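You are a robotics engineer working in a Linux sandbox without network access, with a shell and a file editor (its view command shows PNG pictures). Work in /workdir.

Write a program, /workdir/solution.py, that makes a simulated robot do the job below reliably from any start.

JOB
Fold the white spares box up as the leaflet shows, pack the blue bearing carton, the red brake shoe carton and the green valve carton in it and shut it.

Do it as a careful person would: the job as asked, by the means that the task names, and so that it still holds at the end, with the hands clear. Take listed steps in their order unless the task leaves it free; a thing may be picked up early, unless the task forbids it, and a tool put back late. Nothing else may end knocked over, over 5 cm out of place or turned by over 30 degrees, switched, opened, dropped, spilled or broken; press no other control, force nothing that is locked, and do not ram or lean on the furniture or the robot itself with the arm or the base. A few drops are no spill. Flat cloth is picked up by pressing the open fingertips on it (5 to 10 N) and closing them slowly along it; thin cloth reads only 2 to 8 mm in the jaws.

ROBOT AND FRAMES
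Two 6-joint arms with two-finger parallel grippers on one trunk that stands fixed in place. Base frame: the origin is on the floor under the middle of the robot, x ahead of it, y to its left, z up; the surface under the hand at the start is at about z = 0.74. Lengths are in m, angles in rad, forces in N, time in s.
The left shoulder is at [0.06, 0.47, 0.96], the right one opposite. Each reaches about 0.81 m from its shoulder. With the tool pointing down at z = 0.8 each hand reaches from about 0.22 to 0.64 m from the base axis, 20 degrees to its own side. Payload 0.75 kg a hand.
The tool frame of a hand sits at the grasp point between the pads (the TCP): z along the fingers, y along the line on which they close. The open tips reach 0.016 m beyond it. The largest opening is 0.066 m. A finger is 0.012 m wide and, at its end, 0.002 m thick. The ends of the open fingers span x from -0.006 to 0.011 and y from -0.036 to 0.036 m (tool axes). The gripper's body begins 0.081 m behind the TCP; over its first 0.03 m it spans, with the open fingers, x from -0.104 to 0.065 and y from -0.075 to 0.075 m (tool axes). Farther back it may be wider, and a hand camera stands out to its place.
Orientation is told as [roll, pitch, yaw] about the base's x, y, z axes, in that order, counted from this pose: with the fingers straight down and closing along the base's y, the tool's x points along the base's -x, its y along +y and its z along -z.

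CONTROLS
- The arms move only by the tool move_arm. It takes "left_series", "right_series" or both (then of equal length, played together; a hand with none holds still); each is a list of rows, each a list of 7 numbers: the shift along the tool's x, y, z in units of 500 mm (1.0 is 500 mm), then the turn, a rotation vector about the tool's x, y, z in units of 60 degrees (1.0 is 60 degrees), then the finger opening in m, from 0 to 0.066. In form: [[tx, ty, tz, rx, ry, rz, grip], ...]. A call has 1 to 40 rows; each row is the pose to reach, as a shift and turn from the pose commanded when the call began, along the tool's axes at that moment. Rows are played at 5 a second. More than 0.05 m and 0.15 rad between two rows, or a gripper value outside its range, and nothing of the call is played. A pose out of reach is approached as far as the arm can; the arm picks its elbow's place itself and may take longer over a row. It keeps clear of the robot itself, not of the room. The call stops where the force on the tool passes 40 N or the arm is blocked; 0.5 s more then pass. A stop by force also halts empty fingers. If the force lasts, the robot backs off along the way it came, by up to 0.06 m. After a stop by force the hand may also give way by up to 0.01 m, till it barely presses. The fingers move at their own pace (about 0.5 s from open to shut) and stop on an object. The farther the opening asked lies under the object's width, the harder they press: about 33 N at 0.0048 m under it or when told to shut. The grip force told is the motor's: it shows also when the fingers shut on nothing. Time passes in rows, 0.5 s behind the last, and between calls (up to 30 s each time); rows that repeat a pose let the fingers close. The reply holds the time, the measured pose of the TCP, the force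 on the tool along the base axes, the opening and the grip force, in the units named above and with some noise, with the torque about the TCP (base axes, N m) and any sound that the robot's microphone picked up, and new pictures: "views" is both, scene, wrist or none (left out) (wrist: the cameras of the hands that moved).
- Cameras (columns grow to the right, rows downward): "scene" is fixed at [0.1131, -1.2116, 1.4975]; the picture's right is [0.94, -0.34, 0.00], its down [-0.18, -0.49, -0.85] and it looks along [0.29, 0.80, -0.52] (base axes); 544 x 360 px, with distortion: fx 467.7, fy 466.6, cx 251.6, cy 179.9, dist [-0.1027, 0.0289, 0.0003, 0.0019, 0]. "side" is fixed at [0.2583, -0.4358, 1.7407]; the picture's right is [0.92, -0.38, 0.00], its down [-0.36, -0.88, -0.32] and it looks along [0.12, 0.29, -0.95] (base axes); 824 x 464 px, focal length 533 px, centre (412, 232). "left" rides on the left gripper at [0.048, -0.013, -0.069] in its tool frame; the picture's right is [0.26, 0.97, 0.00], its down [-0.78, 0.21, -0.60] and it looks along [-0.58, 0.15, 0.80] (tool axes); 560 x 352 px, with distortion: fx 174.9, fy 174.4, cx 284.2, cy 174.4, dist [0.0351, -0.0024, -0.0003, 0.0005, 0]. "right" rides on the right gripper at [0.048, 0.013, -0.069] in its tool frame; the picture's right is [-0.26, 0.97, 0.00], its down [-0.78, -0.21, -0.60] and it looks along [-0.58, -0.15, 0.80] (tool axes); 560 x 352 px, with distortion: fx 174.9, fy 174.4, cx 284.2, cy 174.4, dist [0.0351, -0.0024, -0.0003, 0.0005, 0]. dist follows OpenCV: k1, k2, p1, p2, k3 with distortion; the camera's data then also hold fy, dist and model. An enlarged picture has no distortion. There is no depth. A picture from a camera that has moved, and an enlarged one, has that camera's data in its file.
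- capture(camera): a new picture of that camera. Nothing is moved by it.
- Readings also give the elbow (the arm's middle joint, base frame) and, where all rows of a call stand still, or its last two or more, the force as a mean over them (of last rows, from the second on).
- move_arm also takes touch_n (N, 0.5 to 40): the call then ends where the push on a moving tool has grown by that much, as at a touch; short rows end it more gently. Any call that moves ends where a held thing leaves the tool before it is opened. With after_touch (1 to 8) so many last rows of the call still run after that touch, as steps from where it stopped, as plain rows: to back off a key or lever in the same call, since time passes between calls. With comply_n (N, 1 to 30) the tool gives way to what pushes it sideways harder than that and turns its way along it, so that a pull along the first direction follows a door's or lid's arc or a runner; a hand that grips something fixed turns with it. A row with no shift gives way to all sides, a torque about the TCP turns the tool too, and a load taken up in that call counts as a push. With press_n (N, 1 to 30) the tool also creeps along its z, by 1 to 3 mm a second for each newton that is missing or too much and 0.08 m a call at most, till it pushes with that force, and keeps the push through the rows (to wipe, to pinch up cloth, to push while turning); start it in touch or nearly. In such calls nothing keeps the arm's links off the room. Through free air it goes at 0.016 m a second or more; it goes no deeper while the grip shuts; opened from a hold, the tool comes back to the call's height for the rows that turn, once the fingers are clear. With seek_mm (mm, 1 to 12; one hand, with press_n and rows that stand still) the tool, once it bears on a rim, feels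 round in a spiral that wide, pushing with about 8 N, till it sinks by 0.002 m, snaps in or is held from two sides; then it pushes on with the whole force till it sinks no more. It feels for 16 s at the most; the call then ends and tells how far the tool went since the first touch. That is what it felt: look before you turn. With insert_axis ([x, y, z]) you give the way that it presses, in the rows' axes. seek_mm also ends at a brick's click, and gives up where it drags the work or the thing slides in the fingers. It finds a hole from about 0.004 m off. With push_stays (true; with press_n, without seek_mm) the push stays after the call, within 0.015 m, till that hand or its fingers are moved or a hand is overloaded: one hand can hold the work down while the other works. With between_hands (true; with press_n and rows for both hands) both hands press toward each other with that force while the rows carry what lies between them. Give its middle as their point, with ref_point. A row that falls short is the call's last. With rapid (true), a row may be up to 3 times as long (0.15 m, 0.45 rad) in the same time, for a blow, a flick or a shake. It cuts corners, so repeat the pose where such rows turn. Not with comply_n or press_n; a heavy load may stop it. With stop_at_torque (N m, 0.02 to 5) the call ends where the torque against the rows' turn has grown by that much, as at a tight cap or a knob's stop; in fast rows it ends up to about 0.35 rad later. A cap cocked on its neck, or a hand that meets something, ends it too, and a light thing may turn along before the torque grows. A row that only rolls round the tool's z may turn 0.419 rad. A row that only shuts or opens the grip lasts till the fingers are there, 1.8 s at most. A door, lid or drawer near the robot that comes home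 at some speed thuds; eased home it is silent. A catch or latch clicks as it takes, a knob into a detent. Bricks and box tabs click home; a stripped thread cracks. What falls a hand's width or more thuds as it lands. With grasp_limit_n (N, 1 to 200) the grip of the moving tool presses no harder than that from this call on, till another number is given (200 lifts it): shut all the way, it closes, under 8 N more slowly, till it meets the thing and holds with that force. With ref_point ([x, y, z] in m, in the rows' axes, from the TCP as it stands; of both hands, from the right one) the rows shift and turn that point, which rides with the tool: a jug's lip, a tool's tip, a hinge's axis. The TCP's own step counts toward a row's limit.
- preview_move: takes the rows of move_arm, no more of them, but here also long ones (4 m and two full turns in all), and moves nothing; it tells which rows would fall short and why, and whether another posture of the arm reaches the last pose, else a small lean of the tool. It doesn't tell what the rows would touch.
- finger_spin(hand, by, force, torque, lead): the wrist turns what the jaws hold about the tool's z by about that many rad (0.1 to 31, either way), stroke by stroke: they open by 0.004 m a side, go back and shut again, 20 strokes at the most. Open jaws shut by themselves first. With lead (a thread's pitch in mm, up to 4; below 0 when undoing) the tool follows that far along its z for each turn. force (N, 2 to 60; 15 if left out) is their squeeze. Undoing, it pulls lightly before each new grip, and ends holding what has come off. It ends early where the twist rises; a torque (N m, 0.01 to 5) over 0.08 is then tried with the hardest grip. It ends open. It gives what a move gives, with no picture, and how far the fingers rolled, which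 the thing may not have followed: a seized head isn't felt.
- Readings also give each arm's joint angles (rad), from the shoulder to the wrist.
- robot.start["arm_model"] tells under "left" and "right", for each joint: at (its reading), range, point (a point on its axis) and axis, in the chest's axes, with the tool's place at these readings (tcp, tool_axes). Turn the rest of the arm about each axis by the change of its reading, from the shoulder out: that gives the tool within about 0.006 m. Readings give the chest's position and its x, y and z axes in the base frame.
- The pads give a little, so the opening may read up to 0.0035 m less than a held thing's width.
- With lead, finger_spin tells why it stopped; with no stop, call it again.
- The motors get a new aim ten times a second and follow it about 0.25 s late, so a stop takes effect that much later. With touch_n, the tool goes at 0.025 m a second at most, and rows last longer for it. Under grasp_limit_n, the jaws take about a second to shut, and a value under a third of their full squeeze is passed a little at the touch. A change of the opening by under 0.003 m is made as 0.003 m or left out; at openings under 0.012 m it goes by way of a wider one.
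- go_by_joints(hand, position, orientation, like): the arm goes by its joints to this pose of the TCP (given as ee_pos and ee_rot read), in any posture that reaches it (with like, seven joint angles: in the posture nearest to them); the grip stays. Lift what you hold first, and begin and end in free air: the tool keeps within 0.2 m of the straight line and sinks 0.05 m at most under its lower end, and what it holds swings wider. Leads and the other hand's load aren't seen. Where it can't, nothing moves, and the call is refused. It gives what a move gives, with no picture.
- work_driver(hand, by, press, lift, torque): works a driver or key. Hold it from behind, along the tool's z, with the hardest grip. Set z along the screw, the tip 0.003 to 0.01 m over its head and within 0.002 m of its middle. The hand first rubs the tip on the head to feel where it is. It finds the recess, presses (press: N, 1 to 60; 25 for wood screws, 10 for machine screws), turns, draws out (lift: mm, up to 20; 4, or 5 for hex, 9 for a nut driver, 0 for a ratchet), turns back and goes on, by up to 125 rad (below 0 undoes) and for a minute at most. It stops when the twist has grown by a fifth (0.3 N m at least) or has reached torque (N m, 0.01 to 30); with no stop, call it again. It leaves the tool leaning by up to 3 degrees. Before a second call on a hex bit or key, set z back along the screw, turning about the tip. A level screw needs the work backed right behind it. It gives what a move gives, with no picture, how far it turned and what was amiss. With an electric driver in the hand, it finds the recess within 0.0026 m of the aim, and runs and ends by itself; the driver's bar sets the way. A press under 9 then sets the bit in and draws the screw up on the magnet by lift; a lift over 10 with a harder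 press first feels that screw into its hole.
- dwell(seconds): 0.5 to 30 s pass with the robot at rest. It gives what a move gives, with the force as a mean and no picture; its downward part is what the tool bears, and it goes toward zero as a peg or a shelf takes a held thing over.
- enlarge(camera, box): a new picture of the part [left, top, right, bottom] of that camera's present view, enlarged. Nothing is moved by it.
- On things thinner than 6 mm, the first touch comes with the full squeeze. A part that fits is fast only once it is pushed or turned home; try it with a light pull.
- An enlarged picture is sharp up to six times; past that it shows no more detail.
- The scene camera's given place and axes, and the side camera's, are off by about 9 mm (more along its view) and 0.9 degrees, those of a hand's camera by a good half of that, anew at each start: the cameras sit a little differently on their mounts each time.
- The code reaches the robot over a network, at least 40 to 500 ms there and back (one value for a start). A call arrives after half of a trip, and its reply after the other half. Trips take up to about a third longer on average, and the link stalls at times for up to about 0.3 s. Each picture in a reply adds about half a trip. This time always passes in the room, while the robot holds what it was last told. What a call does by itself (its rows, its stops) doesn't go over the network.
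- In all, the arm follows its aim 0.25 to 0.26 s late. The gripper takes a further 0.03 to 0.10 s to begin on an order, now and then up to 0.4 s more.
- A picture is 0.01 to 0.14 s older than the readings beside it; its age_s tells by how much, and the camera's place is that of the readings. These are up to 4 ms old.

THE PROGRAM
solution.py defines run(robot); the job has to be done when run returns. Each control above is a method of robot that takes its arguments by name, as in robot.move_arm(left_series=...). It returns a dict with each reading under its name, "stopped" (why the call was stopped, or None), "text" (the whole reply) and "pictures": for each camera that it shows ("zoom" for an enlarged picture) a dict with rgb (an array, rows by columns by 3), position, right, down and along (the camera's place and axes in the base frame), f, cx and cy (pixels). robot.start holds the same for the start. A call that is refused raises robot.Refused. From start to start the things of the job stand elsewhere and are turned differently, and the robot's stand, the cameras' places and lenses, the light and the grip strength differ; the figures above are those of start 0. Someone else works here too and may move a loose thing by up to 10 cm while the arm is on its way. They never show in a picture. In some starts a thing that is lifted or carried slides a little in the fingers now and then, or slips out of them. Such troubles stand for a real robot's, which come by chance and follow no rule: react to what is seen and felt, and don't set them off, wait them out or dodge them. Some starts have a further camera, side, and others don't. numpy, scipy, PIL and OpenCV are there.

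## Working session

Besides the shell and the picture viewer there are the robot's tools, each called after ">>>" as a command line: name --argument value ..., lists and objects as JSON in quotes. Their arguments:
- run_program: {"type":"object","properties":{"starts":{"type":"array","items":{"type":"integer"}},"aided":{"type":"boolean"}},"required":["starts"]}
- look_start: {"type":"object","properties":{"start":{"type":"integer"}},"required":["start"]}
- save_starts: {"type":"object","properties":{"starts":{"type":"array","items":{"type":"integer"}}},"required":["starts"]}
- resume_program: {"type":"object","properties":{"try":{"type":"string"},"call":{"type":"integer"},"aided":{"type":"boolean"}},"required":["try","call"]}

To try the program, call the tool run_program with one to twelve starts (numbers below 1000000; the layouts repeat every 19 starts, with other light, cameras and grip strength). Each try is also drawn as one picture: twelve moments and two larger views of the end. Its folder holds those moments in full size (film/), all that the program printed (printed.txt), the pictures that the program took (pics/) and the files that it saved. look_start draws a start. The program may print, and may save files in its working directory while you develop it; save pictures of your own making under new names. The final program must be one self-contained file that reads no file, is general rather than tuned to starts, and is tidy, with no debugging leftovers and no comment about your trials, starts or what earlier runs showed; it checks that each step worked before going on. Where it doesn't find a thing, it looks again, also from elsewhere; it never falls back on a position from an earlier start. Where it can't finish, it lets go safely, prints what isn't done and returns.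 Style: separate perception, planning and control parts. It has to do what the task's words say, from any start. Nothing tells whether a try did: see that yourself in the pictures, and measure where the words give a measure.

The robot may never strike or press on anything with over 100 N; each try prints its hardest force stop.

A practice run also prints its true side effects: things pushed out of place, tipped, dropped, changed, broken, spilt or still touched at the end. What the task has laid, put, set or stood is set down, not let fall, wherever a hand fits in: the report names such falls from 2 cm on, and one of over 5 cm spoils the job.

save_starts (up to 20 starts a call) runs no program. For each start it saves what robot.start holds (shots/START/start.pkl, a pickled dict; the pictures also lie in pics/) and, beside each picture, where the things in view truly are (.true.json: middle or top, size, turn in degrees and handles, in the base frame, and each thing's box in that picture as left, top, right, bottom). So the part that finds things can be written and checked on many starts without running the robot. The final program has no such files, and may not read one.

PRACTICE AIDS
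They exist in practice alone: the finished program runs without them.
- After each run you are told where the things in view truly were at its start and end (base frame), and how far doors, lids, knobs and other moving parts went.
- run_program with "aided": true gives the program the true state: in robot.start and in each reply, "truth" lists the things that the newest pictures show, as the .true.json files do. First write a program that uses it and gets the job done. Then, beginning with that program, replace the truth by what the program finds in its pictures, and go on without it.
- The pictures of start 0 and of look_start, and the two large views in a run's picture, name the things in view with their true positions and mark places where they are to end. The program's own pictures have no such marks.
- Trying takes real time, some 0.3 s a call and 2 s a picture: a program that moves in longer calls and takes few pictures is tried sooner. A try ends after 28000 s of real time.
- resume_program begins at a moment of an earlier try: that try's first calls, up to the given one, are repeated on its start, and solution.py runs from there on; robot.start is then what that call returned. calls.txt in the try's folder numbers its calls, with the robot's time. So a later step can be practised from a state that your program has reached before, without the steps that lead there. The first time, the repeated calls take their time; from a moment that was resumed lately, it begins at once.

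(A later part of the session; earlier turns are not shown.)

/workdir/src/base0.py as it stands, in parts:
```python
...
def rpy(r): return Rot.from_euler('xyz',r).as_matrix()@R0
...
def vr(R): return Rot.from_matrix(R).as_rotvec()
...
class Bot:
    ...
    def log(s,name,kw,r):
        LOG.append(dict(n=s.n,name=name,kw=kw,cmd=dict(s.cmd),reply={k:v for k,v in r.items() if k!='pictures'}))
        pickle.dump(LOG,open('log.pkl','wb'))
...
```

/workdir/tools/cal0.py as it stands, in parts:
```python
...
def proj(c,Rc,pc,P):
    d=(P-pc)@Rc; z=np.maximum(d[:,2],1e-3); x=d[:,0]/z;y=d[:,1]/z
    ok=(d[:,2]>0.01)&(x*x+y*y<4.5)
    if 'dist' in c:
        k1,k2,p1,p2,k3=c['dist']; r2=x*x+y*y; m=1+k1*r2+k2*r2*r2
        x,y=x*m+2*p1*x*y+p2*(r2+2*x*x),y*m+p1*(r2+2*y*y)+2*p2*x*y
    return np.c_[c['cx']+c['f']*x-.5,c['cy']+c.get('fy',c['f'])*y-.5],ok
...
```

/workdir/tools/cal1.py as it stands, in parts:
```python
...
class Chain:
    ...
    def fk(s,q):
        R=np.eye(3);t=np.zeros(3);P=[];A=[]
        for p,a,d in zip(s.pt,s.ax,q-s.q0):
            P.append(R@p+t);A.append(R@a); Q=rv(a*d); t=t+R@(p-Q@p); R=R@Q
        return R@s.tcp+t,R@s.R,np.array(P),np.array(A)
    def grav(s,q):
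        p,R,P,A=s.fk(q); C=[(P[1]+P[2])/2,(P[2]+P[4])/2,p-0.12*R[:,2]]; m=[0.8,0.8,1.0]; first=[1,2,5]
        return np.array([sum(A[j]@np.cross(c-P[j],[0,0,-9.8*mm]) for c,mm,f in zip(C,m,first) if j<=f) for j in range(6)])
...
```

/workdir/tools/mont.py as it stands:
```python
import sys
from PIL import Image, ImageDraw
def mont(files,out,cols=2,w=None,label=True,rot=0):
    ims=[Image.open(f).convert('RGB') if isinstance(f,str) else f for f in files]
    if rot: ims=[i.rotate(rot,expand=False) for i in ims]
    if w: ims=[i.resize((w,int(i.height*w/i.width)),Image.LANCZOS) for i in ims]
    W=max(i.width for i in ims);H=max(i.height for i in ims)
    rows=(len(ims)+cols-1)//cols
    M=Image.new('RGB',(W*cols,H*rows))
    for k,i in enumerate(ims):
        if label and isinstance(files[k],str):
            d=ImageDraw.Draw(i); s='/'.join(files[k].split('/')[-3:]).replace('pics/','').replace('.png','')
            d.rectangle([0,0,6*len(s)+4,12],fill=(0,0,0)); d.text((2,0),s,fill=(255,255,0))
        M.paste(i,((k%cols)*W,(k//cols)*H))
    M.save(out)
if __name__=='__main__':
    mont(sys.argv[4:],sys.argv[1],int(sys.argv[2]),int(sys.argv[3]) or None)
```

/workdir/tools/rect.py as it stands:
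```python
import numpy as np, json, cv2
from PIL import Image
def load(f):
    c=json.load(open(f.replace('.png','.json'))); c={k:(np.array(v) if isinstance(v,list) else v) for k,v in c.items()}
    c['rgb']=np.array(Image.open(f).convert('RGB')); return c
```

>>> run_program --starts '[0]' --aided true

```text
start 0: the program ran to its end; ended at 105 s after 68 calls; force stops 3, the hardest at 40 N; side effects: none; picture: runs/007_start0/film.png
truly, at the start (base frame, m): white spares box middle [0.474, -0.168, 0.741], turned 163.0 degrees; blue bearing carton middle [0.361, 0.139, 0.749], turned 21.0 degrees; white spares box inside top [0.473, -0.17, 0.743], turned 163.0 degrees; red brake shoe carton middle [0.565, 0.133, 0.749], turned 143.0 degrees; green valve carton middle [0.342, 0.055, 0.749], turned 156.0 degrees; grey hip guide middle [0.385, 0.272, 0.781], turned -90.0 degrees; white spares box right back ear middle [0.32, -0.233, 0.741], turned to 0.0 degrees (shut 90.0, open 0.0); white spares box right side middle [0.352, -0.13, 0.741], turned to 0.0 degrees (shut 90.0, open 0.0); white spares box back wall middle [0.442, -0.272, 0.741], turned to -0.0 degrees (shut 90.0, open 0.0); white spares box right lid wing middle [0.298, -0.338, 0.741], turned to 0.0 degrees (shut 90.0, open 0.0); white spares box right front ear middle [0.383, -0.028, 0.741], turned to -0.0 degrees (shut 90.0, open 0.0); white spares box lid middle [0.412, -0.37, 0.741], turned to 0.0 degrees (shut 90.0, open 0.0); green foam cell middle [0.36, 0.345, 0.768], turned -88.0 degrees; white spares box front wall middle [0.506, -0.065, 0.741], turned to -0.0 degrees (shut 90.0, open 0.0); grey hip guide middle [0.53, 0.272, 0.781], turned -90.0 degrees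; yellow foam cell middle [0.443, 0.345, 0.762], turned -88.0 degrees
truly, at the end (base frame, m): white spares box middle [0.479, -0.164, 0.742], turned 163.0 degrees; blue bearing carton middle [0.361, 0.139, 0.749], turned 21.0 degrees; white spares box inside top [0.479, -0.166, 0.743], turned 163.0 degrees; red brake shoe carton middle [0.565, 0.133, 0.749], turned 143.0 degrees; green valve carton middle [0.342, 0.055, 0.749], turned 156.0 degrees; white spares box back wall middle [0.448, -0.268, 0.742], turned to -0.0 degrees (shut 90.0, open 0.0); white spares box right side middle [0.357, -0.127, 0.742], turned to 0.1 degrees (shut 90.0, open 0.0); white spares box right back ear middle [0.326, -0.23, 0.742], turned to 0.1 degrees (shut 90.0, open 0.0); white spares box left side middle [0.602, -0.202, 0.742], turned to 0.1 degrees (shut 90.0, open 0.0); white spares box left back ear middle [0.57, -0.304, 0.742], turned to 0.1 degrees (shut 90.0, open 0.0); white spares box front wall middle [0.511, -0.061, 0.742], turned to 0.3 degrees (shut 90.0, open 0.0); white spares box lid middle [0.418, -0.366, 0.741], turned to 0.0 degrees (shut 90.0, open 0.0); white spares box wall top middle [0.52, -0.032, 0.742], turned to 0.0 degrees (shut 90.0, open 0.0); white spares box right front ear middle [0.388, -0.024, 0.742], turned to 0.1 degrees (shut 90.0, open 0.0); white spares box right lid wing middle [0.304, -0.335, 0.742], turned to 0.0 degrees (shut 90.0, open 0.0); white spares box left front ear middle [0.633, -0.099, 0.742], turned to 0.3 degrees (shut 90.0, open 0.0)
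truly, parts that move: white spares box right back ear turns from 90 (shut) to 0 (open) degrees: 0 at the start, 0 to 0.1 on the way, 0.1 at the end; white spares box right side turns from 90 (shut) to 0 (open) degrees: 0 at the start, 0 to 0.1 on the way, 0.1 at the end; white spares box back wall turns from 90 (shut) to 0 (open) degrees: -0 at the start, -0 to 0.2 on the way, -0 at the end; white spares box right lid wing turns from 90 (shut) to 0 (open) degrees: 0 at the start, 0 to 0 on the way, 0 at the end; white spares box right front ear turns from 90 (shut) to 0 (open) degrees: -0 at the start, -0 to 0.1 on the way, 0.1 at the end; white spares box lid turns from 90 (shut) to 0 (open) degrees: 0 at the start, -0.2 to 0 on the way, 0 at the end; white spares box front wall turns from 90 (shut) to 0 (open) degrees: -0 at the start, -0 to 0.4 on the way, 0.3 at the end; white spares box left back ear turns from 90 (shut) to 0 (open) degrees: 0 at the start, 0 to 0.1 on the way, 0.1 at the end
e from after the stop); the commanded pose is now the measured one
57 right t 86.2 p [ 0.4544 -0.1979  0.7599] err [0. 0. 0.] [0. 0. 0.] F [-4.9, -3.2, 3.6] g 0.0
STOP 58 stopped in row 6 (right hand): the force on the tool passed its limit at 40 N (the readings are from after the stop); the commanded pose is now the measured one
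58 right t 88.1 p [ 0.4571 -0.1959  0.76  ] err [0. 0. 0.] [0. 0. 0.] F [-4.5, -2.3, 3.0] g 0.0
60 right t 90.6 p [ 0.4576 -0.1956  0.7595] err [ 7.6  4.4 19.5] [ 1.2 -1.8  0.3] F [-5.6, -4.6, 23.7] g 0.0
61 right t 92.4 p [ 0.4574 -0.1956  0.7599] err [7.4 4.4 9.9] [ 1.1 -1.7  0.3] F [-3.7, -2.7, 9.3] g 0.0
62 right t 94.1 p [ 0.4536 -0.198   0.7598] err [ 3.6  2.  -0.2] [ 0.4 -0.6  0.3] F [6.6, 4.3, -0.8] g 0.0
63 right t 95.8 p [ 0.4495 -0.2011  0.7612] err [-0.5 -1.1 -8.8] [-0.2  0.4  0.3] F [10.1, 6.4, -7.6] g 0.0
64 right t 97.5 p [ 0.4491 -0.2014  0.7707] err [-0.9 -1.4 -9.3] [-0.3  0.4  0.3] F [8.0, 5.5, -6.6] g 0.0
65 right t 99.5 p [ 0.4474 -0.2028  0.7887] err [ -2.6  -2.8 -11.3] [-0.5  0.8  0.3] F [4.0, 2.6, -6.8] g 0.0
STOP 66 stopped in row 5 (right hand): the force on the tool changed by as much as was asked; the commanded pose now lies on the row's line, as far along as the tool got
66 right t 101.4 p [ 0.4504 -0.2003  0.7875] err [0. 0. 0.] [0. 0. 0.] F [-0.9, 0.5, -1.3] g 0.0
time: 101.4
left_ee_pos: [0.2994, 0.4201, 1.0961]
left_ee_rot: [0.002, 0.01, -0.002]
left_wrist_force: [0.1, 0.0, 0.0]
left_torque: [0.0, 0.05, 0.02]
left_opening: 0.0661
left_grasp_force: 0.1
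left_joint angles: [0.206, -0.365, 0.0, 1.82, 0.0, 1.696, 0.202]
left_elbow: [0.01, 0.48, 1.2619]
right_ee_pos: [0.4504, -0.2003, 0.7875]
right_ee_rot: [0.002, -0.002, 0.005]
right_wrist_force: [-0.9, 0.5, -1.3]
right_torque: [0.11, -0.24, 0.03]
right_opening: 0.0
right_grasp_force: 0.2
right_joint angles: [0.604, 0.654, 0.0, 1.536, 0.002, 0.948, 0.597]
right_elbow: [0.2491, -0.3391, 1.1619]
right joints allow a turn about the tool's z of: [2.443, -3.665]
chest position: [0.0, 0.0001, 0.9601]
chest axes: [[1.0, 0.0, 0.0], [0.0, 1.0, 0.0], [0.0, 0.0, 1.0]]
stops so far: 3, the hardest at 40 N
stopped in row 5 (right hand): the force on the tool changed by as much as was asked; the commanded pose now lies on the row's line, as far along as the tool got
67 right t 102.7 p [ 0.4504 -0.2003  0.7875] err [0. 0. 0.] [0. 0. 0.] F [-1.5, 0.0, -2.1] g 0.0
68 right t 104.4 p [ 0.4464 -0.2029  0.7906] err [-3.6 -2.9 -9.4] [-0.6  1.   0. ] F [3.1, 1.9, -6.5] g 0.0
```

```bash
cd /workdir; d=$(ls -d runs/* | tail -1); cat $d/printed.txt | cut -c1-200 | grep -v '^left\|^chest\|^right_' | sed 's/ right t / /; s/ g .*//' | head -56; python3 tools/mont.py v/a.png 2 700 $d/pics/*zoom.png
```

```text
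J 1.7 None [0.3027, 0.4189, 1.0968] [0.003, 0.007, -0.004]
J 3.3 None [0.3989, -0.2457, 0.9963] [0.0, 0.016, 0.581]
3 12.0 p [ 0.4686 -0.2019  0.9139] err [-1.4 -1.9 -6.1] [-0.5  0.8 -0.3] F [-2.2, -3.5, 2.2]
6 14.8 p [ 0.4675 -0.2007  0.9131] err [-2.5 -0.7 -6.9] [-0.7  1.   0.3] F [-0.5, 0.9, 2.9]
8 19.4 p [ 0.4683 -0.2013  0.9138] err [-1.7 -1.3 -6.2] [-0.8  0.5  0.1] F [-1.7, -0.6, 2.6]
J 24.1 None [0.4472, -0.2036, 0.8439] [-0.009, 0.012, 0.0]
12 25.2 p [ 0.4469 -0.2036  0.8452] err [-3.1 -3.6 -8.8] [-0.7  1.1  0. ] F [-8.3, -5.2, -0.1]
13 26.3 p [ 0.4461 -0.2043  0.8459] err [ -3.9  -4.3 -12.1] [-1.   1.4  0. ] F [-5.7, -4.1, -3.0]
14 27.4 p [ 0.4448 -0.2047  0.8467] err [ -5.2  -4.7 -15.3] [-1.2  1.8 -0.1] F [-1.6, -0.8, -3.3]
15 28.6 p [ 0.4449 -0.2045  0.8486] err [ -5.1  -4.5 -17.4] [-1.3  2.  -0.1] F [-0.5, -0.9, -5.6]
16 29.8 p [ 0.4454 -0.2042  0.8511] err [ -4.6  -4.2 -18.9] [-1.4  2.1 -0.1] F [0.1, -0.4, -5.7]
17 30.9 p [ 0.4452 -0.2044  0.8594] err [ -4.8  -4.4 -20.6] [-1.5  2.2 -0.1] F [1.2, 0.1, -6.5]
18 32.1 p [ 0.4454 -0.2042  0.8599] err [ -4.6  -4.2 -16.1] [-1.5  2.2 -0.1] F [1.5, 1.3, -3.4]
19 33.2 p [ 0.4473 -0.2028  0.8594] err [ -2.7  -2.8 -12.6] [-1.   1.5  0. ] F [8.7, 5.6, -1.0]
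20 34.3 p [ 0.4476 -0.2025  0.8582] err [-2.4 -2.5 -9.8] [-0.9  1.3  0. ] F [5.4, 3.4, 0.3]
21 35.5 p [ 0.4486 -0.2017  0.8572] err [-1.4 -1.7 -6.8] [-0.6  1.   0. ] F [4.8, 3.4, 2.2]
22 36.6 p [ 0.4493 -0.2011  0.8562] err [-0.7 -1.1 -3.8] [-0.4  0.7  0. ] F [1.1, 1.6, 3.4]
23 37.8 p [ 0.4485 -0.2018  0.8468] err [-1.5 -1.8 -3.2] [-0.3  0.6  0. ] F [1.3, 0.6, 3.8]
24 38.9 p [ 0.4489 -0.2024  0.8433] err [-5.1 -2.4 -6.7] [-0.6  0.9 -0.1] F [-9.8, -6.0, 0.8]
25 40.0 p [ 0.4534 -0.202   0.8436] err [-4.6 -2.  -6.4] [-0.5  0.9 -0.1] F [-9.4, -6.6, 0.4]
26 41.1 p [ 0.4575 -0.2019  0.843 ] err [-4.5 -1.9 -7. ] [-0.5  0.9 -0.1] F [-10.4, -6.5, 0.6]
27 42.3 p [ 0.461  -0.2013  0.8433] err [-5.  -1.3 -6.7] [-0.6  0.9 -0.1] F [-9.5, -6.8, -0.1]
28 43.4 p [ 0.4654 -0.2018  0.8425] err [-4.6 -1.8 -7.5] [-0.5  0.9 -0.1] F [-9.8, -5.9, 1.1]
29 44.6 p [ 0.4753 -0.2034  0.8416] err [-4.7 -3.4 -8.4] [-0.6  0.9 -0.2] F [-10.6, -7.0, 0.4]
30 45.7 p [ 0.4753 -0.2031  0.8414] err [-0.7 -3.1 -8.6] [-0.6  1.  -0.1] F [4.1, 2.5, 1.6]
31 46.8 p [ 0.4698 -0.2035  0.8358] err [ -2.2  -3.5 -14.2] [-0.9  1.5  0. ] F [8.5, 5.8, -1.6]
32 48.0 p [ 0.4642 -0.2041  0.8311] err [ -3.8  -4.1 -18.9] [-1.3  2.   0. ] F [13.1, 8.7, -2.7]
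33 49.1 p [ 0.4604 -0.2042  0.8322] err [ -3.6  -4.2 -17.8] [-1.3  2.  -0. ] F [12.5, 8.6, -3.5]
34 50.2 p [ 0.4566 -0.204   0.8327] err [ -3.4  -4.  -17.3] [-1.3  2.  -0. ] F [12.7, 8.5, -3.9]
35 51.3 p [ 0.4466 -0.2035  0.8338] err [ -3.4  -3.5 -16.2] [-1.3  1.9  0. ] F [12.5, 7.7, -3.9]
36 52.4 p [ 0.4442 -0.2008  0.8339] err [ -5.8  -4.8 -16.1] [-1.3  1.9  0. ] F [-0.9, -0.3, -4.5]
37 53.5 p [ 0.4448 -0.1964  0.8372] err [ -5.2  -4.4 -12.8] [-1.   1.5  0. ] F [-5.1, -2.9, -3.7]
38 54.7 p [ 0.4463 -0.1924  0.8403] err [-3.7 -4.4 -9.7] [-0.8  1.1  0. ] F [-6.8, -4.7, -0.2]
39 55.8 p [ 0.4471 -0.1881  0.8444] err [-2.9 -4.1 -5.6] [-0.6  0.9  0. ] F [-9.8, -6.9, 1.0]
40 57.0 p [ 0.4466 -0.1841  0.8441] err [-3.4 -4.1 -5.9] [-0.6  0.9  0. ] F [-9.7, -6.9, 0.9]
41 58.1 p [ 0.446  -0.1732  0.8428] err [-4.  -3.2 -7.2] [-0.6  0.9  0. ] F [-9.4, -6.8, 0.1]
42 59.2 p [ 0.4468 -0.1749  0.8425] err [-3.2 -0.9 -7.5] [-0.7  0.9 -0.1] F [4.1, 2.9, 1.7]
43 60.3 p [ 0.4467 -0.1785  0.8399] err [ -3.3  -0.5 -10.1] [-0.9  1.2 -0.1] F [6.7, 5.4, 0.2]
44 61.4 p [ 0.446  -0.1842  0.8357] err [ -4.   -2.2 -14.3] [-1.1  1.6 -0.1] F [9.6, 7.1, -1.2]
45 62.5 p [ 0.4457 -0.1886  0.8328] err [ -4.3  -2.6 -17.2] [-1.3  1.9 -0.1] F [12.2, 8.1, -3.4]
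46 63.6 p [ 0.4455 -0.1915  0.8326] err [ -4.5  -1.5 -17.4] [-1.3  1.9 -0.2] F [12.3, 9.1, -3.7]
47 64.7 p [ 0.4454 -0.2016  0.8331] err [ -4.6  -1.6 -16.9] [-1.3  1.9 -0.2] F [11.6, 8.1, -4.5]
time: 70.6
49 73.3 p [ 0.4482 -0.2004  0.7775] err [-1.8 -0.4 -2.5] [-0.3  0.6 -0.1] F [1.2, 0.5, 4.3]
50 75.1 p [ 0.4484 -0.2004  0.7673] err [-1.6 -0.4 -2.7] [-0.3  0.6 -0.1] F [0.4, 1.0, 3.6]
51 76.6 p [ 0.4477 -0.2014  0.7622] err [-2.3 -1.4 -2.8] [-0.3  0.5 -0.1] F [1.6, 2.1, 3.8]
52 78.1 p [ 0.4475 -0.2017  0.7594] err [-2.5 -1.7 -0.6] [-0.4  0.6 -0.1] F [-2.0, -1.2, 9.8]
53 79.7 p [ 0.4478 -0.2015  0.7592] err [-2.2 -1.5  4.2] [-0.3  0.5 -0.1] F [-7.2, -4.6, 18.3]
54 81.2 p [ 0.4487 -0.2011  0.759 ] err [-1.3 -1.1  9. ] [-0.2  0.3 -0.1] F [-11.6, -7.8, 24.2]
55 82.7 p [ 0.4499 -0.2003  0.7589] err [-0.1 -0.3 13.9] [0. 0. 0.] F [-14.3, -10.1, 31.4]
STOP 56 stopped in row 3 (right hand): the force on the tool passed its limit at 40 N (the readings are from after the stop); the commanded pose is now the measured one
56 84.0 p [ 0.4515 -0.2     0.7601] err [0. 0. 0.] [0. 0. 0.] F [-0.1, -0.1, 0.5]
STOP 57 stopped in row 5 (right hand): the force on the tool passed its limit at 40 N (the readings are from after the stop); the commanded pose is now the measured one
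57 86.2 p [ 0.4544 -0.1979  0.7599] err [0. 0. 0.] [0. 0. 0.] F [-4.9, -3.2, 3.6]
STOP 58 stopped in row 6 (right hand): the force on the tool passed its limit at 40 N (the readings are from after the stop); the commanded pose is now the measured one
58 88.1 p [ 0.4571 -0.1959  0.76  ] err [0. 0. 0.] [0. 0. 0.] F [-4.5, -2.3, 3.0]
```

View /workdir/v/a.png

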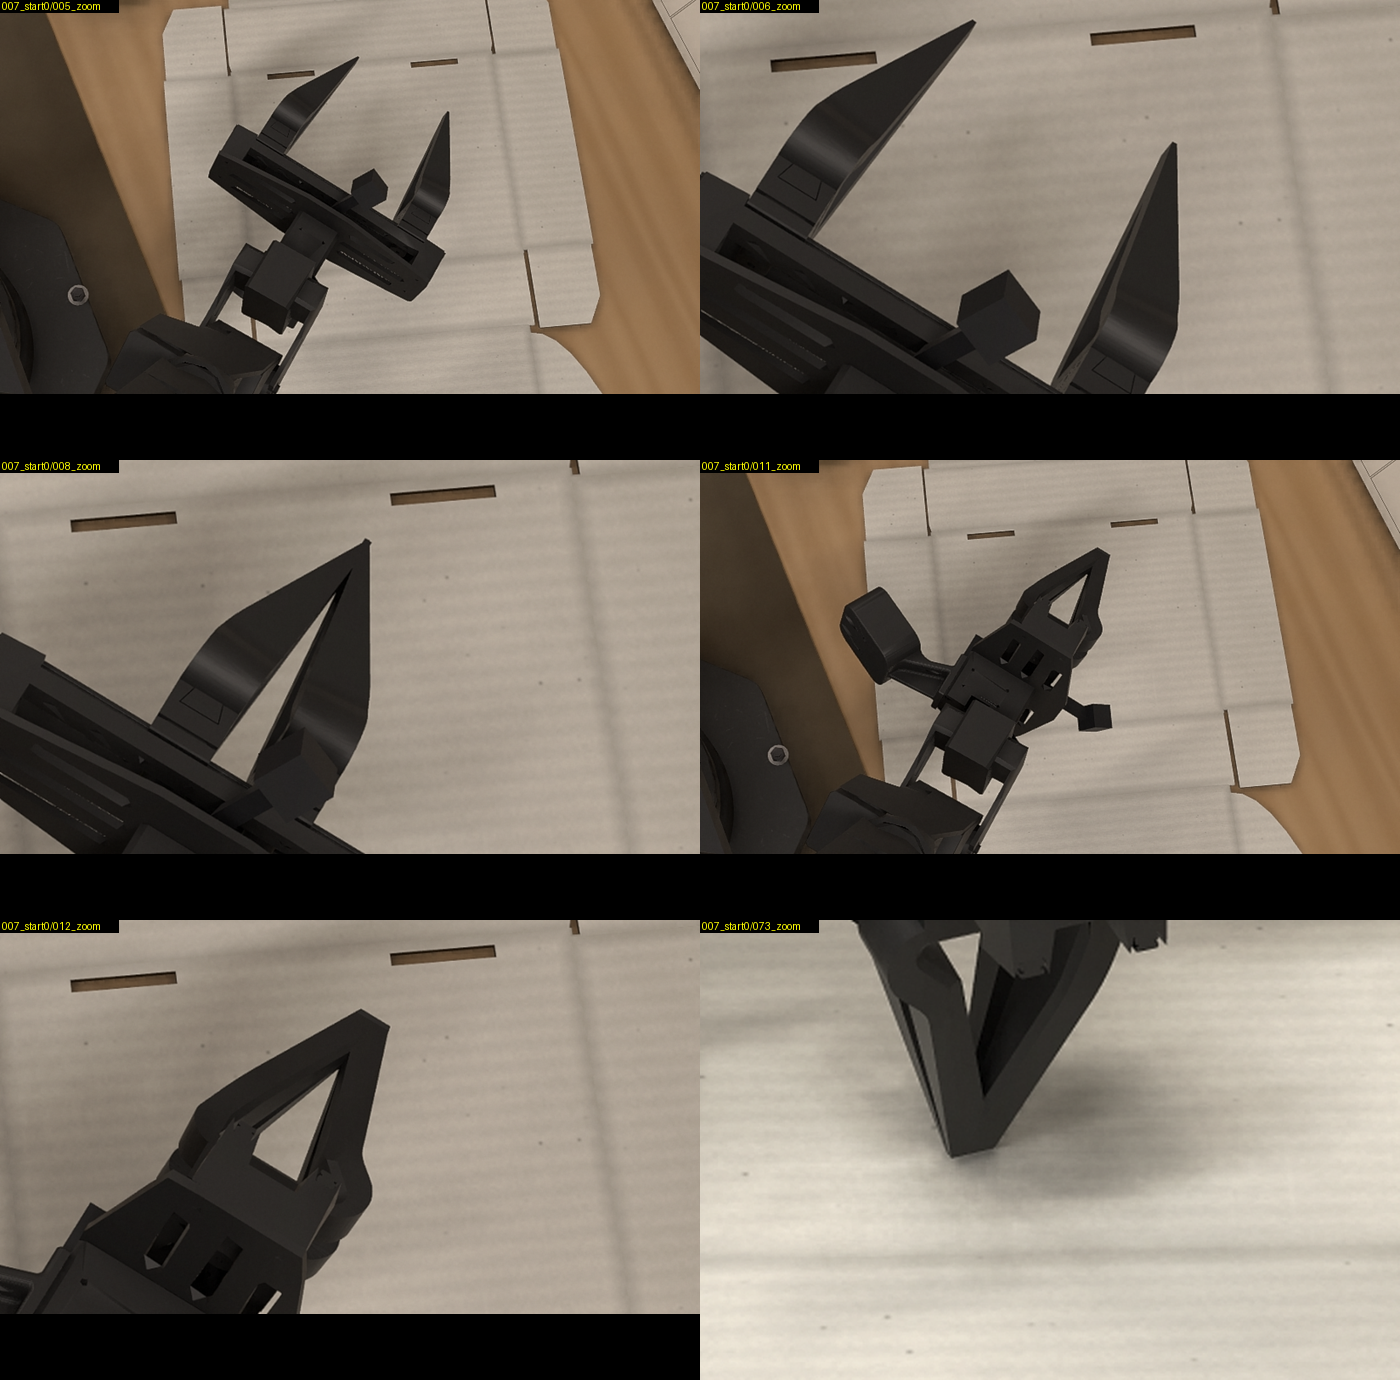

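```bash
cd /workdir/tools; cat > cal3.py <<'E'
from cal1 import *
np.set_printoptions(suppress=True,linewidth=190)
def ik(ch,p,R,q):
    for i in range(10):
        p1,R1,P,A=ch.fk(q); e=np.r_[p-p1,vr(R@R1.T)]; Jm=np.r_[np.cross(A,p1-P).T,A.T]
        q=q+np.linalg.solve(Jm.T@Jm+1e-6*np.eye(6),Jm.T@e)
    return q,Jm
L=pickle.load(open('../runs/007_start0/log.pkl','rb'))
h='right'
ch=Chain(L[0]['reply']['arm_model'][h]); qp=np.zeros(6)
for e in L[:56]:
    if e['name'] not in ('move_arm','go_by_joints','dwell'): continue
    q=np.array(e['reply'][h+'_joint angles'])[J]; q,_=ik(ch,e['reply'][h+'_ee_pos'],rpy(e['reply'][h+'_ee_rot']),q); p,R=e['cmd'][h]; qc,Jm=ik(ch,p,R,q)
    tau=Jm.T@np.r_[e['reply'][h+'_wrist_force'],e['reply'][h+'_torque']]
    if e['n'] not in (25,26,27,33,34,40,46): print(e['n'],((qc-q)*1000).round(0),((q-qp)*1000).round(0),tau.round(1))
    qp=q
print(ch.grav(q))
E
python3 cal3.py | tr -s ' ' | sed 's/\. / /g'
```

```text
1 [ 0 0 0 -0 -0 -0.] [ 724 184 1489 2 1485 720.] [ 0.1 0 0.1 0 0.1 -0 ]
2 [ -2 -10 1 -0 -7 -3.] [-140 1 58 -2 -58 -718.] [ 0.2 -1.7 -1.8 0.2 -0.2 0 ]
3 [-1 -7 -6 -8 -4 2.] [ -1 216 788 8 -2474 -3045.] [-0.8 -1 0.3 0.2 -0.4 -0.1]
6 [ 1 -6 -7 7 -8 -2.] [ -2 -1 1 -15 5 4.] [ 0.4 -1.2 -0.8 -0.1 -0.4 0 ]
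8 [ 1 -9 -6 2 -0 7.] [ -0 2 -1 6 -7 1562.] [ 0.2 -1.2 -0.3 -0 -0.5 0 ]
11 [ 3 -5 -13 1 4 2.] [ 21 150 -828 1 2148 2078.] [ 0.1 0.8 3.6 0 2.1 -0 ]
12 [ 3 -13 -10 -1 0 3.] [-0 2 -8 2 14 -1.] [0.2 0.8 3 0.1 1.6 0 ]
13 [ 3 -19 -11 0 1 3.] [ 0 -0 -2 -1 9 1.] [-0 1.9 2.9 -0 1.2 -0 ]
14 [ 2 -25 -14 -0 1 1.] [ 1 -0 -2 1 11 2.] [ 0.2 1.5 1.2 -0 0.1 -0 ]
15 [ 2 -31 -11 -1 -0 1.] [-0 0 -8 1 12 -0.] [-0.2 2.4 1.5 -0.1 -0.1 -0.1]
16 [ 2 -36 -7 -1 -2 1.] [ 0 -0 -9 -1 12 0.] [-0.1 2.5 1.4 -0.1 -0.2 -0 ]
17 [ 2 -37 -11 -0 2 1.] [ -0 -12 -9 -0 23 0.] [-0.3 2.7 1.2 -0.1 -0.5 -0 ]
18 [ 2 -32 -4 -0 -10 0.] [ 0 0 -2 0 2 0.] [ 0.1 1.7 0.6 0 -0.1 -0 ]
19 [ 2 -25 -2 -1 -3 3.] [ -0 -1 4 1 -17 -2.] [-0.2 -0.1 -2.7 -0.1 -1.8 0 ]
20 [ 1 -21 0 0 -7 2.] [ 1 1 2 -1 -7 1.] [-0.1 -0.5 -1.9 -0.1 -1 -0 ]
21 [ 2 -16 3 -1 -7 2.] [ -0 1 3 1 -11 -0.] [ 0 -1.3 -2.2 0 -0.9 -0 ]
22 [ 2 -10 4 -1 -8 2.] [ 0 0 3 1 -10 -0.] [ 0.3 -1.5 -1.2 0.1 -0.1 0 ]
23 [ 2 -5 -3 -2 -4 3.] [ -1 10 18 1 -29 -1.] [-0.1 -1.7 -1.2 -0.1 -0 -0 ]
24 [ -2 -5 -16 -1 2 -3.] [-1 10 -4 -1 1 2.] [0.3 0.6 3.3 0.1 2 0 ]
28 [ -2 -7 -14 -1 3 -3.] [ -6 11 -18 1 6 -7.] [0.2 0.4 3.1 0.1 2 0 ]
29 [ 1 -6 -21 -0 7 -3.] [-13 25 -43 -1 18 -11.] [-0.1 0.9 3.7 -0 2.3 0.1]
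30 [ 5 -18 1 -1 -3 3.] [ 0 1 -2 1 1 -2.] [-0.1 -1.1 -1.7 -0.1 -0.7 -0 ]
31 [ 4 -29 -0 -1 -1 4.] [ 5 0 21 -0 -10 3.] [ 0.1 -0 -2.6 0 -1.7 -0 ]
32 [ 3 -38 -1 -0 -3 3.] [ 6 -1 20 -1 -7 6.] [ 0 -0.1 -4.1 -0 -2.9 0 ]
35 [ 2 -36 2 0 -7 2.] [ 13 -27 45 -1 -20 12.] [-0.4 0.5 -3.6 -0.2 -2.7 -0 ]
36 [ 1 -27 -12 -0 -1 2.] [ 8 -1 2 0 -1 7.] [ 0.1 2 1.3 0 -0.1 -0 ]
37 [ 2 -18 -15 -1 3 3.] [ 6 -2 -9 1 2 6.] [ 0.4 2.1 2.7 0.1 0.9 -0.1]
38 [ 3 -12 -14 0 3 3.] [ 6 1 -14 -2 5 6.] [ 0.1 0.7 2.5 0 1.4 -0 ]
39 [ 4 -5 -11 -1 -2 5.] [ 6 0 -16 2 11 5.] [ 0.1 0.6 3.4 0 2.1 -0 ]
41 [ 1 -6 -15 -2 3 2.] [ 19 21 -33 0 12 18.] [ 0.2 0.9 3.4 0 2 -0 ]
42 [ -2 -14 -2 -0 -4 -4.] [-3 -0 1 -2 0 -0.] [-0.1 -1.2 -1.9 -0 -0.8 0 ]
43 [ -3 -23 3 0 -7 -5.] [-6 1 8 -0 -3 -6.] [ 0.1 -0.8 -2.6 0.1 -1.5 -0 ]
44 [ -1 -29 -1 -2 -4 -2.] [ -9 -1 18 2 -9 -10.] [-0 -0.5 -3.3 0 -2.1 0 ]
45 [ -1 -36 1 -1 -5 -2.] [-7 -0 11 -1 -5 -7.] [-0.3 0.3 -3.6 -0.1 -2.7 -0 ]
47 [ -3 -37 2 -0 -5 -6.] [-17 -19 32 -1 -13 -17.] [ 0 0.8 -3.3 -0 -2.6 -0 ]
48 [ -2 -34 -1 -2 -4 -4.] [-1 -3 3 2 -1 -3.] [ 0.2 0.5 -3 0 -2.3 -0 ]
49 [-1 -7 3 -1 -8 -3.] [ -1 96 40 -1 -163 -1.] [-0.2 -2 -1.2 -0 0.1 0 ]
50 [-1 -8 4 -1 -8 -2.] [ -0 21 1 0 -22 -0.] [ 0.2 -1.6 -0.9 0.1 0.1 0.1]
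51 [-0 -4 -3 -0 -3 -2.] [ -1 7 7 -1 -15 -0.] [ 0.3 -2 -1.6 0.2 -0.2 0.1]
52 [ 0 -0 -2 -1 -11 -1.] [-0 6 -1 0 -3 -1.] [ 0.1 -3.8 -1 0.1 0.8 0 ]
53 [ 0 11 -3 -1 -17 -1.] [-0 -0 1 1 -4 -1.] [ 0.1 -6.4 -0.4 0.1 2.2 0 ]
54 [ 0 20 -3 1 -24 -2.] [ 0 1 -1 -2 -4 1.] [ 0.1 -8 0.5 0.1 3.4 -0 ]
55 [ 0 31 -3 0 -28 0.] [-0 1 -1 1 -6 -3.] [ -0 -10.4 0.6 0 4.3 -0 ]
[ 0 8.39725492 3.19313792 -0.00081223 -0.0008802 0.00000023]
```

```bash
cd /workdir; cat > src/a_geom.py <<'E'
"""Fold the white spares box, pack the three cartons into it and shut it."""
import cv2
import numpy as np
from scipy.ndimage import map_coordinates
from scipy.optimize import least_squares

# ======================================================================================
# Geometry
# ======================================================================================

EX, EY, EZ = np.eye(3)
HANDS = ("left", "right")
MM = 0.001
DEG = np.pi / 180
OPEN = 0.066


class Trouble(Exception):
    """A step cannot be carried out."""


def unit(v):
    v = np.asarray(v, float)
    return v / np.linalg.norm(v)


def cross(a, b):
    return a[..., [1, 2, 0]] * b[..., [2, 0, 1]] - a[..., [2, 0, 1]] * b[..., [1, 2, 0]]


def rot(vector):
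    """Rotation matrix of a rotation vector."""
    return cv2.Rodrigues(np.asarray(vector, float))[0]


def rotvec(matrix):
    skew = np.array([matrix[2, 1] - matrix[1, 2], matrix[0, 2] - matrix[2, 0], matrix[1, 0] - matrix[0, 1]]) / 2
    if np.trace(matrix) > 2.9999:
        return skew
    return cv2.Rodrigues(np.ascontiguousarray(matrix))[0].ravel()


def pose(position=(0, 0, 0), rotation=None):
    matrix = np.eye(4)
    matrix[:3, 3] = position
    if rotation is not None:
        matrix[:3, :3] = rotation
    return matrix


def inverse(matrix):
    return pose(-matrix[:3, :3].T @ matrix[:3, 3], matrix[:3, :3].T)


def apply(matrix, points):
    return np.asarray(points, float) @ matrix[:3, :3].T + matrix[:3, 3]


def turn_about(point, vector):
    """The motion that turns by a rotation vector about a point."""
    rotation = rot(vector)
    return pose(point - rotation @ point, rotation)


def pose_gap(goal, now):
    """Shift and turn, along the outer axes, that lead from one pose to the other."""
    return np.concatenate([goal[:3, 3] - now[:3, 3], rotvec(goal[:3, :3] @ now[:3, :3].T)])


def nudged(matrix, gap):
    return pose(matrix[:3, 3] + gap[:3], rot(gap[3:]) @ matrix[:3, :3])


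def orthonormal(matrix):
    u, _, v = np.linalg.svd(matrix)
    return u @ v


def tool_axes(along, closing):
    """Tool orientation from the direction of the fingers and, roughly, the line they close on."""
    z = unit(along)
    y = unit(closing - z * (z @ closing))
    return np.column_stack([cross(y, z), y, z])


def wrap(angle):
    return (angle + np.pi) % (2 * np.pi) - np.pi


class Chain:
    """Kinematics of one arm, both as its motors read and as it truly stands.

    The true pose is that of the tip frame: tool axes, midway between the ends of the fingers.
    `errors` holds joint offsets, sag under gravity, the shift and turn of the foot, and the
    shift and turn of the camera on its mount.
    """

    JOINTS = [0, 1, 3, 4, 5, 6]
    TIP = np.array([0.0025, 0.0, 0.016])
    SPREAD = np.r_[[0.04] * 6, [1e-6, 0.002, 0.004, 0.01, 0.01, 1e-6], [0.005] * 3, [0.01] * 3, [0.006] * 3, [0.01] * 3]

    def __init__(self, model, chest):
        self.rest = np.array(model["at"])[self.JOINTS]
        self.limits = np.array(model["range"])[self.JOINTS]
        self.points = apply(chest, np.array(model["point"])[self.JOINTS])
        self.axes = np.array([unit(chest[:3, :3] @ a) for a in np.array(model["axis"])[self.JOINTS]])
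        self.tool = chest @ pose(model["tcp"], orthonormal(np.array(model["tool_axes"]).T))
        self.errors = np.zeros(len(self.SPREAD))
        self.tip = self.TIP.copy()

    def links(self, q):
        """Tool pose as read, with a point on each joint's axis and that axis."""
        rotation, shift = np.eye(3), np.zeros(3)
        points, axes = np.empty((6, 3)), np.empty((6, 3))
        for j, change in enumerate(q - self.rest):
            points[j], axes[j] = rotation @ self.points[j] + shift, rotation @ self.axes[j]
            rotation = rotation @ rot(self.axes[j] * change)
            shift = points[j] - rotation @ self.points[j]
        return pose(shift, rotation) @ self.tool, points, axes

    def load(self, q):
        """Torque of gravity on each joint."""
        tool, points, axes = self.links(q)
        masses = ((0.8, (points[1] + points[2]) / 2, 2), (0.8, (points[2] + points[4]) / 2, 3),
                  (1.0, apply(tool, [0, 0, -0.12]), 6))
        torque = np.zeros(6)
        for mass, centre, borne_by in masses:
            lever = centre - points[:borne_by]
            torque[:borne_by] += 9.8 * mass * (axes[:borne_by, 1] * lever[:, 0] - axes[:borne_by, 0] * lever[:, 1])
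        return torque

    def true_tool(self, q, errors, load=None):
        load = self.load(q) if load is None else load
        foot = pose(errors[12:15]) @ turn_about(self.points[0], errors[15:18])
        return foot @ self.links(q + errors[:6] + errors[6:12] * load)[0]

    def tip_pose(self, q):
        return self.true_tool(q, self.errors) @ pose(self.tip)

    def solve(self, goal, q):
        """Joint readings near q at which the tip frame truly is at the goal, and the miss left."""
        for _ in range(25):
            now = self.tip_pose(q)
            gap = pose_gap(goal, now)
            miss = np.linalg.norm(gap[:3]) + 0.1 * np.linalg.norm(gap[3:])
            if miss < 1e-4:
                break
            _, points, axes = self.links(q)
            jacobian = np.vstack([cross(axes, now[:3, 3] - points).T, axes.T])
            step = np.linalg.solve(jacobian.T @ jacobian + 2e-5 * np.eye(6), jacobian.T @ gap)
            q = np.clip(q + step / max(1.0, abs(step).max() / 0.5), *self.limits.T)
        return q, miss

E
cat > src/c_control.py <<'E'

# ======================================================================================
# Control
# ======================================================================================

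DOWN = np.diag([-1.0, 1.0, -1.0])


def read_pose(reply, hand):
    roll, pitch, yaw = reply[hand + "_ee_rot"]
    return pose(reply[hand + "_ee_pos"], rot(EZ * yaw) @ rot(EY * pitch) @ rot(EX * roll) @ DOWN)


class Arm:
    """One arm: what it reads, what it was told, and how far its soft joints trail."""

    SAG = np.array([0, -0.0007, 0, 0, -0.008, 0])
    FRICTION = np.array([0.002, 0.007, 0.009, 0.004, 0.004, 0.003])
    LOAD_FRICTION = np.array([0, 0.0008, 0, 0, 0, 0])

    def __init__(self, name, start):
        self.name = name
        chest = pose(start["chest position"], np.array(start["chest axes"]).T)
        self.chain = Chain(start["arm_model"][name], chest)
        self.read(start)
        self.grip = float(np.clip(self.opening, 0, OPEN))
        self.restart()

    def read(self, reply):
        self.reading = read_pose(reply, self.name)
        self.opening = reply[self.name + "_opening"]
        self.force = np.array(reply[self.name + "_wrist_force"])
        q = np.array(reply[self.name + "_joint angles"])[Chain.JOINTS]
        tool, points, axes = self.chain.links(q)
        jacobian = cross(axes, tool[:3, 3] - points).T
        self.q = q + jacobian.T @ np.linalg.solve(jacobian @ jacobian.T + 0.01 * np.eye(3), (self.reading - tool)[:3, 3])

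    def restart(self):
        """The robot takes the measured pose as the commanded one."""
        self.aim = self.reading
        self.wanted_q = self.q
        self.sense = np.zeros(6)

    @property
    def tip(self):
        return self.chain.tip_pose(self.q)

    @property
    def wanted(self):
        return self.chain.tip_pose(self.wanted_q)

    def row(self, q, grip, origin):
        """The row that brings the joints to q, led by as much as they will trail."""
        self.sense = np.clip(self.sense + (q - self.wanted_q) / 0.002, -1, 1)
        load = self.chain.load(q)
        lead = self.SAG * load + self.sense * (self.FRICTION + self.LOAD_FRICTION * abs(load))
        gap = pose_gap(self.chain.links(q + lead)[0], self.aim)
        self.aim = nudged(self.aim, gap / max(1, np.linalg.norm(gap[:3]) / 0.049, np.linalg.norm(gap[3:]) / 0.148))
        self.wanted_q, self.grip = q, grip
        step = inverse(origin) @ self.aim
        return [*map(float, step[:3, 3] / 0.5), *map(float, rotvec(step[:3, :3]) / (60 * DEG)), float(grip)]
E
cat > src/dev0.py <<'E'

import pickle
np.set_printoptions(suppress=True,linewidth=200)
LOG=[]
SHORT={'right back ear':'RBE','right side':'RS','back wall':'BW','right lid wing':'RW','right front ear':'RFE','lid':'LID','front wall':'FW','left back ear':'LBE','left side':'LS','left lid wing':'LW','left front ear':'LFE','inner wall':'IW','wall top':'WT','lid flap':'FL'}
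class Dev:
    def __init__(s,robot,cal=None):
        s.r=robot; s.last=robot.start; s.n=0; s.arms={h:Arm(h,robot.start if 'arm_model' in robot.start else dict(robot.start,arm_model=AM)) for h in HANDS}
        for h in cal or {}: s.arms[h].chain.errors=np.array(cal[h][0]); s.arms[h].chain.tip=np.array(cal[h][1])
        s.cams=CAMS; s.ang={}; s.B=np.eye(4); s.truth(robot.start)
    def truth(s,r):
        T=r.get('truth') or []; o=[]; A=[];Bp=[]
        PV={'RS':(-101.5,0),'LS':(101.5,0),'FW':(0,81.5),'BW':(0,-81.5)}
        for t in T:
            if t['name']=='white spares box': s.B=pose([*t['centre'][:2],0.74],rot(EZ*(t['yaw']-180)*DEG)); o.append('box %s %s tilt %s'%(t['centre'],t['yaw'],t['tilt']))
            elif t['name'][17:] in SHORT: k=SHORT[t['name'][17:]]; s.ang[k]=t['now']; o+=['%s %.0f'%(k,t['now'])] if abs(t['now'])>0.9 else []
        if o: print('     ',' '.join(o))
    def call(s,name,**kw):
        r=getattr(s.r,name)(**kw); s.n+=1
        if 'left_ee_pos' in r:
            s.last=r
            for a in s.arms.values(): a.read(r)
        LOG.append(dict(n=s.n,name=name,kw=kw,arms={h:dict(aim=a.aim,wq=a.wanted_q,q=a.q,sense=a.sense) for h,a in s.arms.items()},reply={k:v for k,v in r.items() if k!='pictures'}))
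        pickle.dump(LOG,open('log.pkl','wb')); return r
    def P(s,p,R,g,finger=0):
        "box-frame mm; finger=+-1: p is that finger's end"
        return s.B@pose(np.array(p)*MM,R)@pose([0,-finger*g/2,0]),g
    def go(s,step=0.025,turn=0.1,left=None,right=None,quiet=False,**kw):
        P={}
        for h,way in (('left',left),('right',right)):
            if not way: continue
            a=s.arms[h]; T=a.wanted; q=a.wanted_q; P[h]=[]
            for T1,g in way:
                d=pose_gap(T1,T); n=max(1,int(np.ceil(max(np.linalg.norm(d[:3])/step,np.linalg.norm(d[3:])/turn))))
                for i in range(1,n+1):
                    q,m=a.chain.solve(nudged(T,d*i/n),q); P[h].append((q,g))
                    if m>0.002: raise Trouble('reach %s %s %s'%(h,m,q.round(2)))
                T=T1
        n=max(map(len,P.values()))
        for h in P: P[h]+=[P[h][-1]]*(n-len(P[h]))
        for k in range(0,n,40):
            A=dict(kw)
            if k+40<n: A.pop('views',None)
            for h in P:
                o=s.arms[h].aim; A[h+'_series']=[s.arms[h].row(q,g,o) for q,g in P[h][k:k+40]]
            r=s.call('move_arm',**A)
            if r['stopped']:
                print('STOP',s.n,r['stopped'])
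                for h in P: s.arms[h].restart()
                break
        for h in P:
            a=s.arms[h]; Bi=inverse(s.B)
            if not quiet: print(s.n,h[0],'t%.0f'%r['time'],((Bi@a.tip)[:3,3]*1000).round(1),'err',(Bi[:3,:3]@(a.tip-a.wanted)[:3,3]*1000).round(1),'F',(Bi[:3,:3]@a.force).round(0),'g',a.opening)
        for l in r['text'].split('\n'):
            if 'sound' in l or 'heard' in l or 'click' in l: print('   ',l)
        s.truth(r); return r
    def zoom(s,cam,p,half):
        c=s.cams[cam]; d=apply(s.B,np.array(p)*MM)-c['position']; z=d@c['along']; x=d@c['right']/z; y=d@c['down']/z
        k=c.get('dist',[0,0]); r2=x*x+y*y; m=1+k[0]*r2+k[1]*r2*r2
        u=c['cx']+c['f']*x*m; v=c['cy']+c['f']*y*m; h=c['f']*half*MM/z
        r=s.call('enlarge',camera=cam,box=[float(t) for t in (u-h*1.5,v-h,u+h*1.5,v+h)]); s.truth(r); return r
def ori(az,el,roll=0):
    "fingers point along azimuth az (box frame), el below the horizontal; roll 0: closing line level, motor on top"
    return rot(EZ*az*DEG)@rot(-EY*(90-el)*DEG)@DOWN@rot(EZ*roll*DEG)
E
cat > tools/mkcal0.py <<'E'
from cal0 import *
exec(open('/workdir/src/a_geom.py').read()+open('/workdir/src/c_control.py').read())
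np.set_printoptions(suppress=True,linewidth=170)
am,out=pickle.load(open('/workdir/runs/005_start0/cal.pkl','rb')); st=pickle.load(open('/workdir/shots/0/start.pkl','rb')); CAL={}
for h in HANDS:
    a=Arm(h,st); ch=a.chain; O=[o for o in out if o[0]==h]; Q=[];M=[]
    for o in O:
        a.read(o[2]['reply']); Q.append(a.q); c=o[1]; M.append(inverse(a.reading)@pose(c['position'],np.c_[c['right'],c['down'],c['along']]))
    M=np.mean(M,0); M[:3,:3]=orthonormal(M[:3,:3])
    def f(y):
        x=y*ch.SPREAD; r=[y]
        for o,q in zip(O,Q):
            C=ch.true_tool(q,x)@nudged(M,x[18:]); r.append(((proj(o[1],C[:3,:3],C[:3,3],o[5]['P'])[0]-o[5]['tgt'])*o[5]['n']).sum(1))
        return np.concatenate(r)
    x=least_squares(f,np.zeros(24),loss='soft_l1').x*ch.SPREAD; Mt=nudged(M,x[18:])
    im=np.max([o[1]['rgb'].max(2) for o in O if o[2]['reply'][h+'_opening']>0.06],0); c=O[0][1]
    v,u=np.nonzero(im<110); tips=[]
    for sg in (-1,1):
        uv,_=proj(c,Mt[:3,:3],Mt[:3,3],np.array([[0.007,sg*0.034,0.016],[0.007,sg*0.034,0.026]])); d=unit(uv[1]-uv[0])
        pts=np.c_[u,v]; pts=pts[np.linalg.norm(pts-uv[0],axis=1)<25]; sc=pts@d; tips.append(pts[sc>sc.max()-0.8].mean(0)+d*0.8); print(uv[0],tips[-1])
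    t=least_squares(lambda t:(proj(c,Mt[:3,:3],Mt[:3,3],t+np.array([[0.0046,-0.0338,0],[0.0046,0.0338,0]]))[0]-tips).ravel(),ch.TIP).x
    print(h,x[18:21],t); CAL[h]=(x.round(5).tolist(),t.round(5).tolist())
CAMS={k:{a:(b.tolist() if hasattr(b,'tolist') else b) for a,b in st['pictures'][k].items() if a!='rgb'} for k in ('scene','side')}
open('/workdir/src/cal_s0.py','w').write('CAL=%r\nCAMS=%r\nAM=%r\n'%(CAL,CAMS,am))
E
cd tools; python3 mkcal0.py
```

```text
[226.61449215 122.26004924] [227.46951959 121.01893882]
[337.20330508 149.5469904 ] [337.13888499 149.2861401 ]
left [ 0.00129998  0.00003601 -0.01187838] [0.00282993 0.0001111  0.01625278]
[211.74520972 157.77155273] [213.43196787 155.65998071]
[337.2799105  127.41696877] [336.57607613 124.65488765]
right [-0.00219306  0.00471467  0.00323752] [0.0028678  0.00036287 0.01778073]
```

```bash
cd /workdir; cat > exp/e3.py <<'E'
def run(robot):
    b=Dev(robot,CAL); P=b.P; G=0.05
    R=ori(15,38,-90); f=1 if R[2,1]<0 else -1
    L=ori(-40,50,0)
    b.go(right=[P([-175,-40,120],R,G,f),P([-170,-40,15],R,G,f)],left=[P([-50,150,200],L,0)])
    b.go(right=[P([-170,-40,5],R,G,f)],step=0.003)
    b.go(right=[P([-165,-40,0],R,G,f)],step=0.003)
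    b.zoom('scene',[-160,-40,10],35)
    b.go(right=[P([-145,-40,0],R,G,f)],step=0.003)
    b.zoom('scene',[-160,-40,10],35)
    b.go(right=[P([-160,-40,0],R,G,f)],step=0.003)
    b.go(left=[P([-40,60,60],L,0),P([-40,60,15],L,0)])
    b.go(left=[P([-40,60,-10],L,0)],step=0.004)
    for x in (-153,-150,-147,-144,-141):
        b.go(right=[P([x,-40,0],R,G,f)],step=0.002,views='scene')
    b.zoom('scene',[-160,-40,10],35)
    for x,z in ((-145,5),(-145,10),(-143,20),(-135,30)):
        b.go(right=[P([x,-40,z],R,G,f)],step=0.002)
        b.zoom('scene',[-140,-40,20],60)
    b.go(right=[P([-180,-40,30],R,G,f)],step=0.005,views='scene')
E
cat > b.sh <<'E'
cd /workdir; rm -f v/*.png; cat src/a_geom.py src/c_control.py src/cal_s0.py src/dev0.py $@ > solution.py; python3 -m py_compile solution.py
E
cat > z.sh <<'E'
cd /workdir; d=$(ls -d runs/* | tail -1); echo $d; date; cat $d/printed.txt | cut -c1-220 | tr -s ' '| head -${3:-70}; python3 tools/mont.py v/a.png ${1:-3} ${2:-480} $d/pics/*zoom.png
E
sh b.sh exp/e3.py
```

```text
(no output)
```

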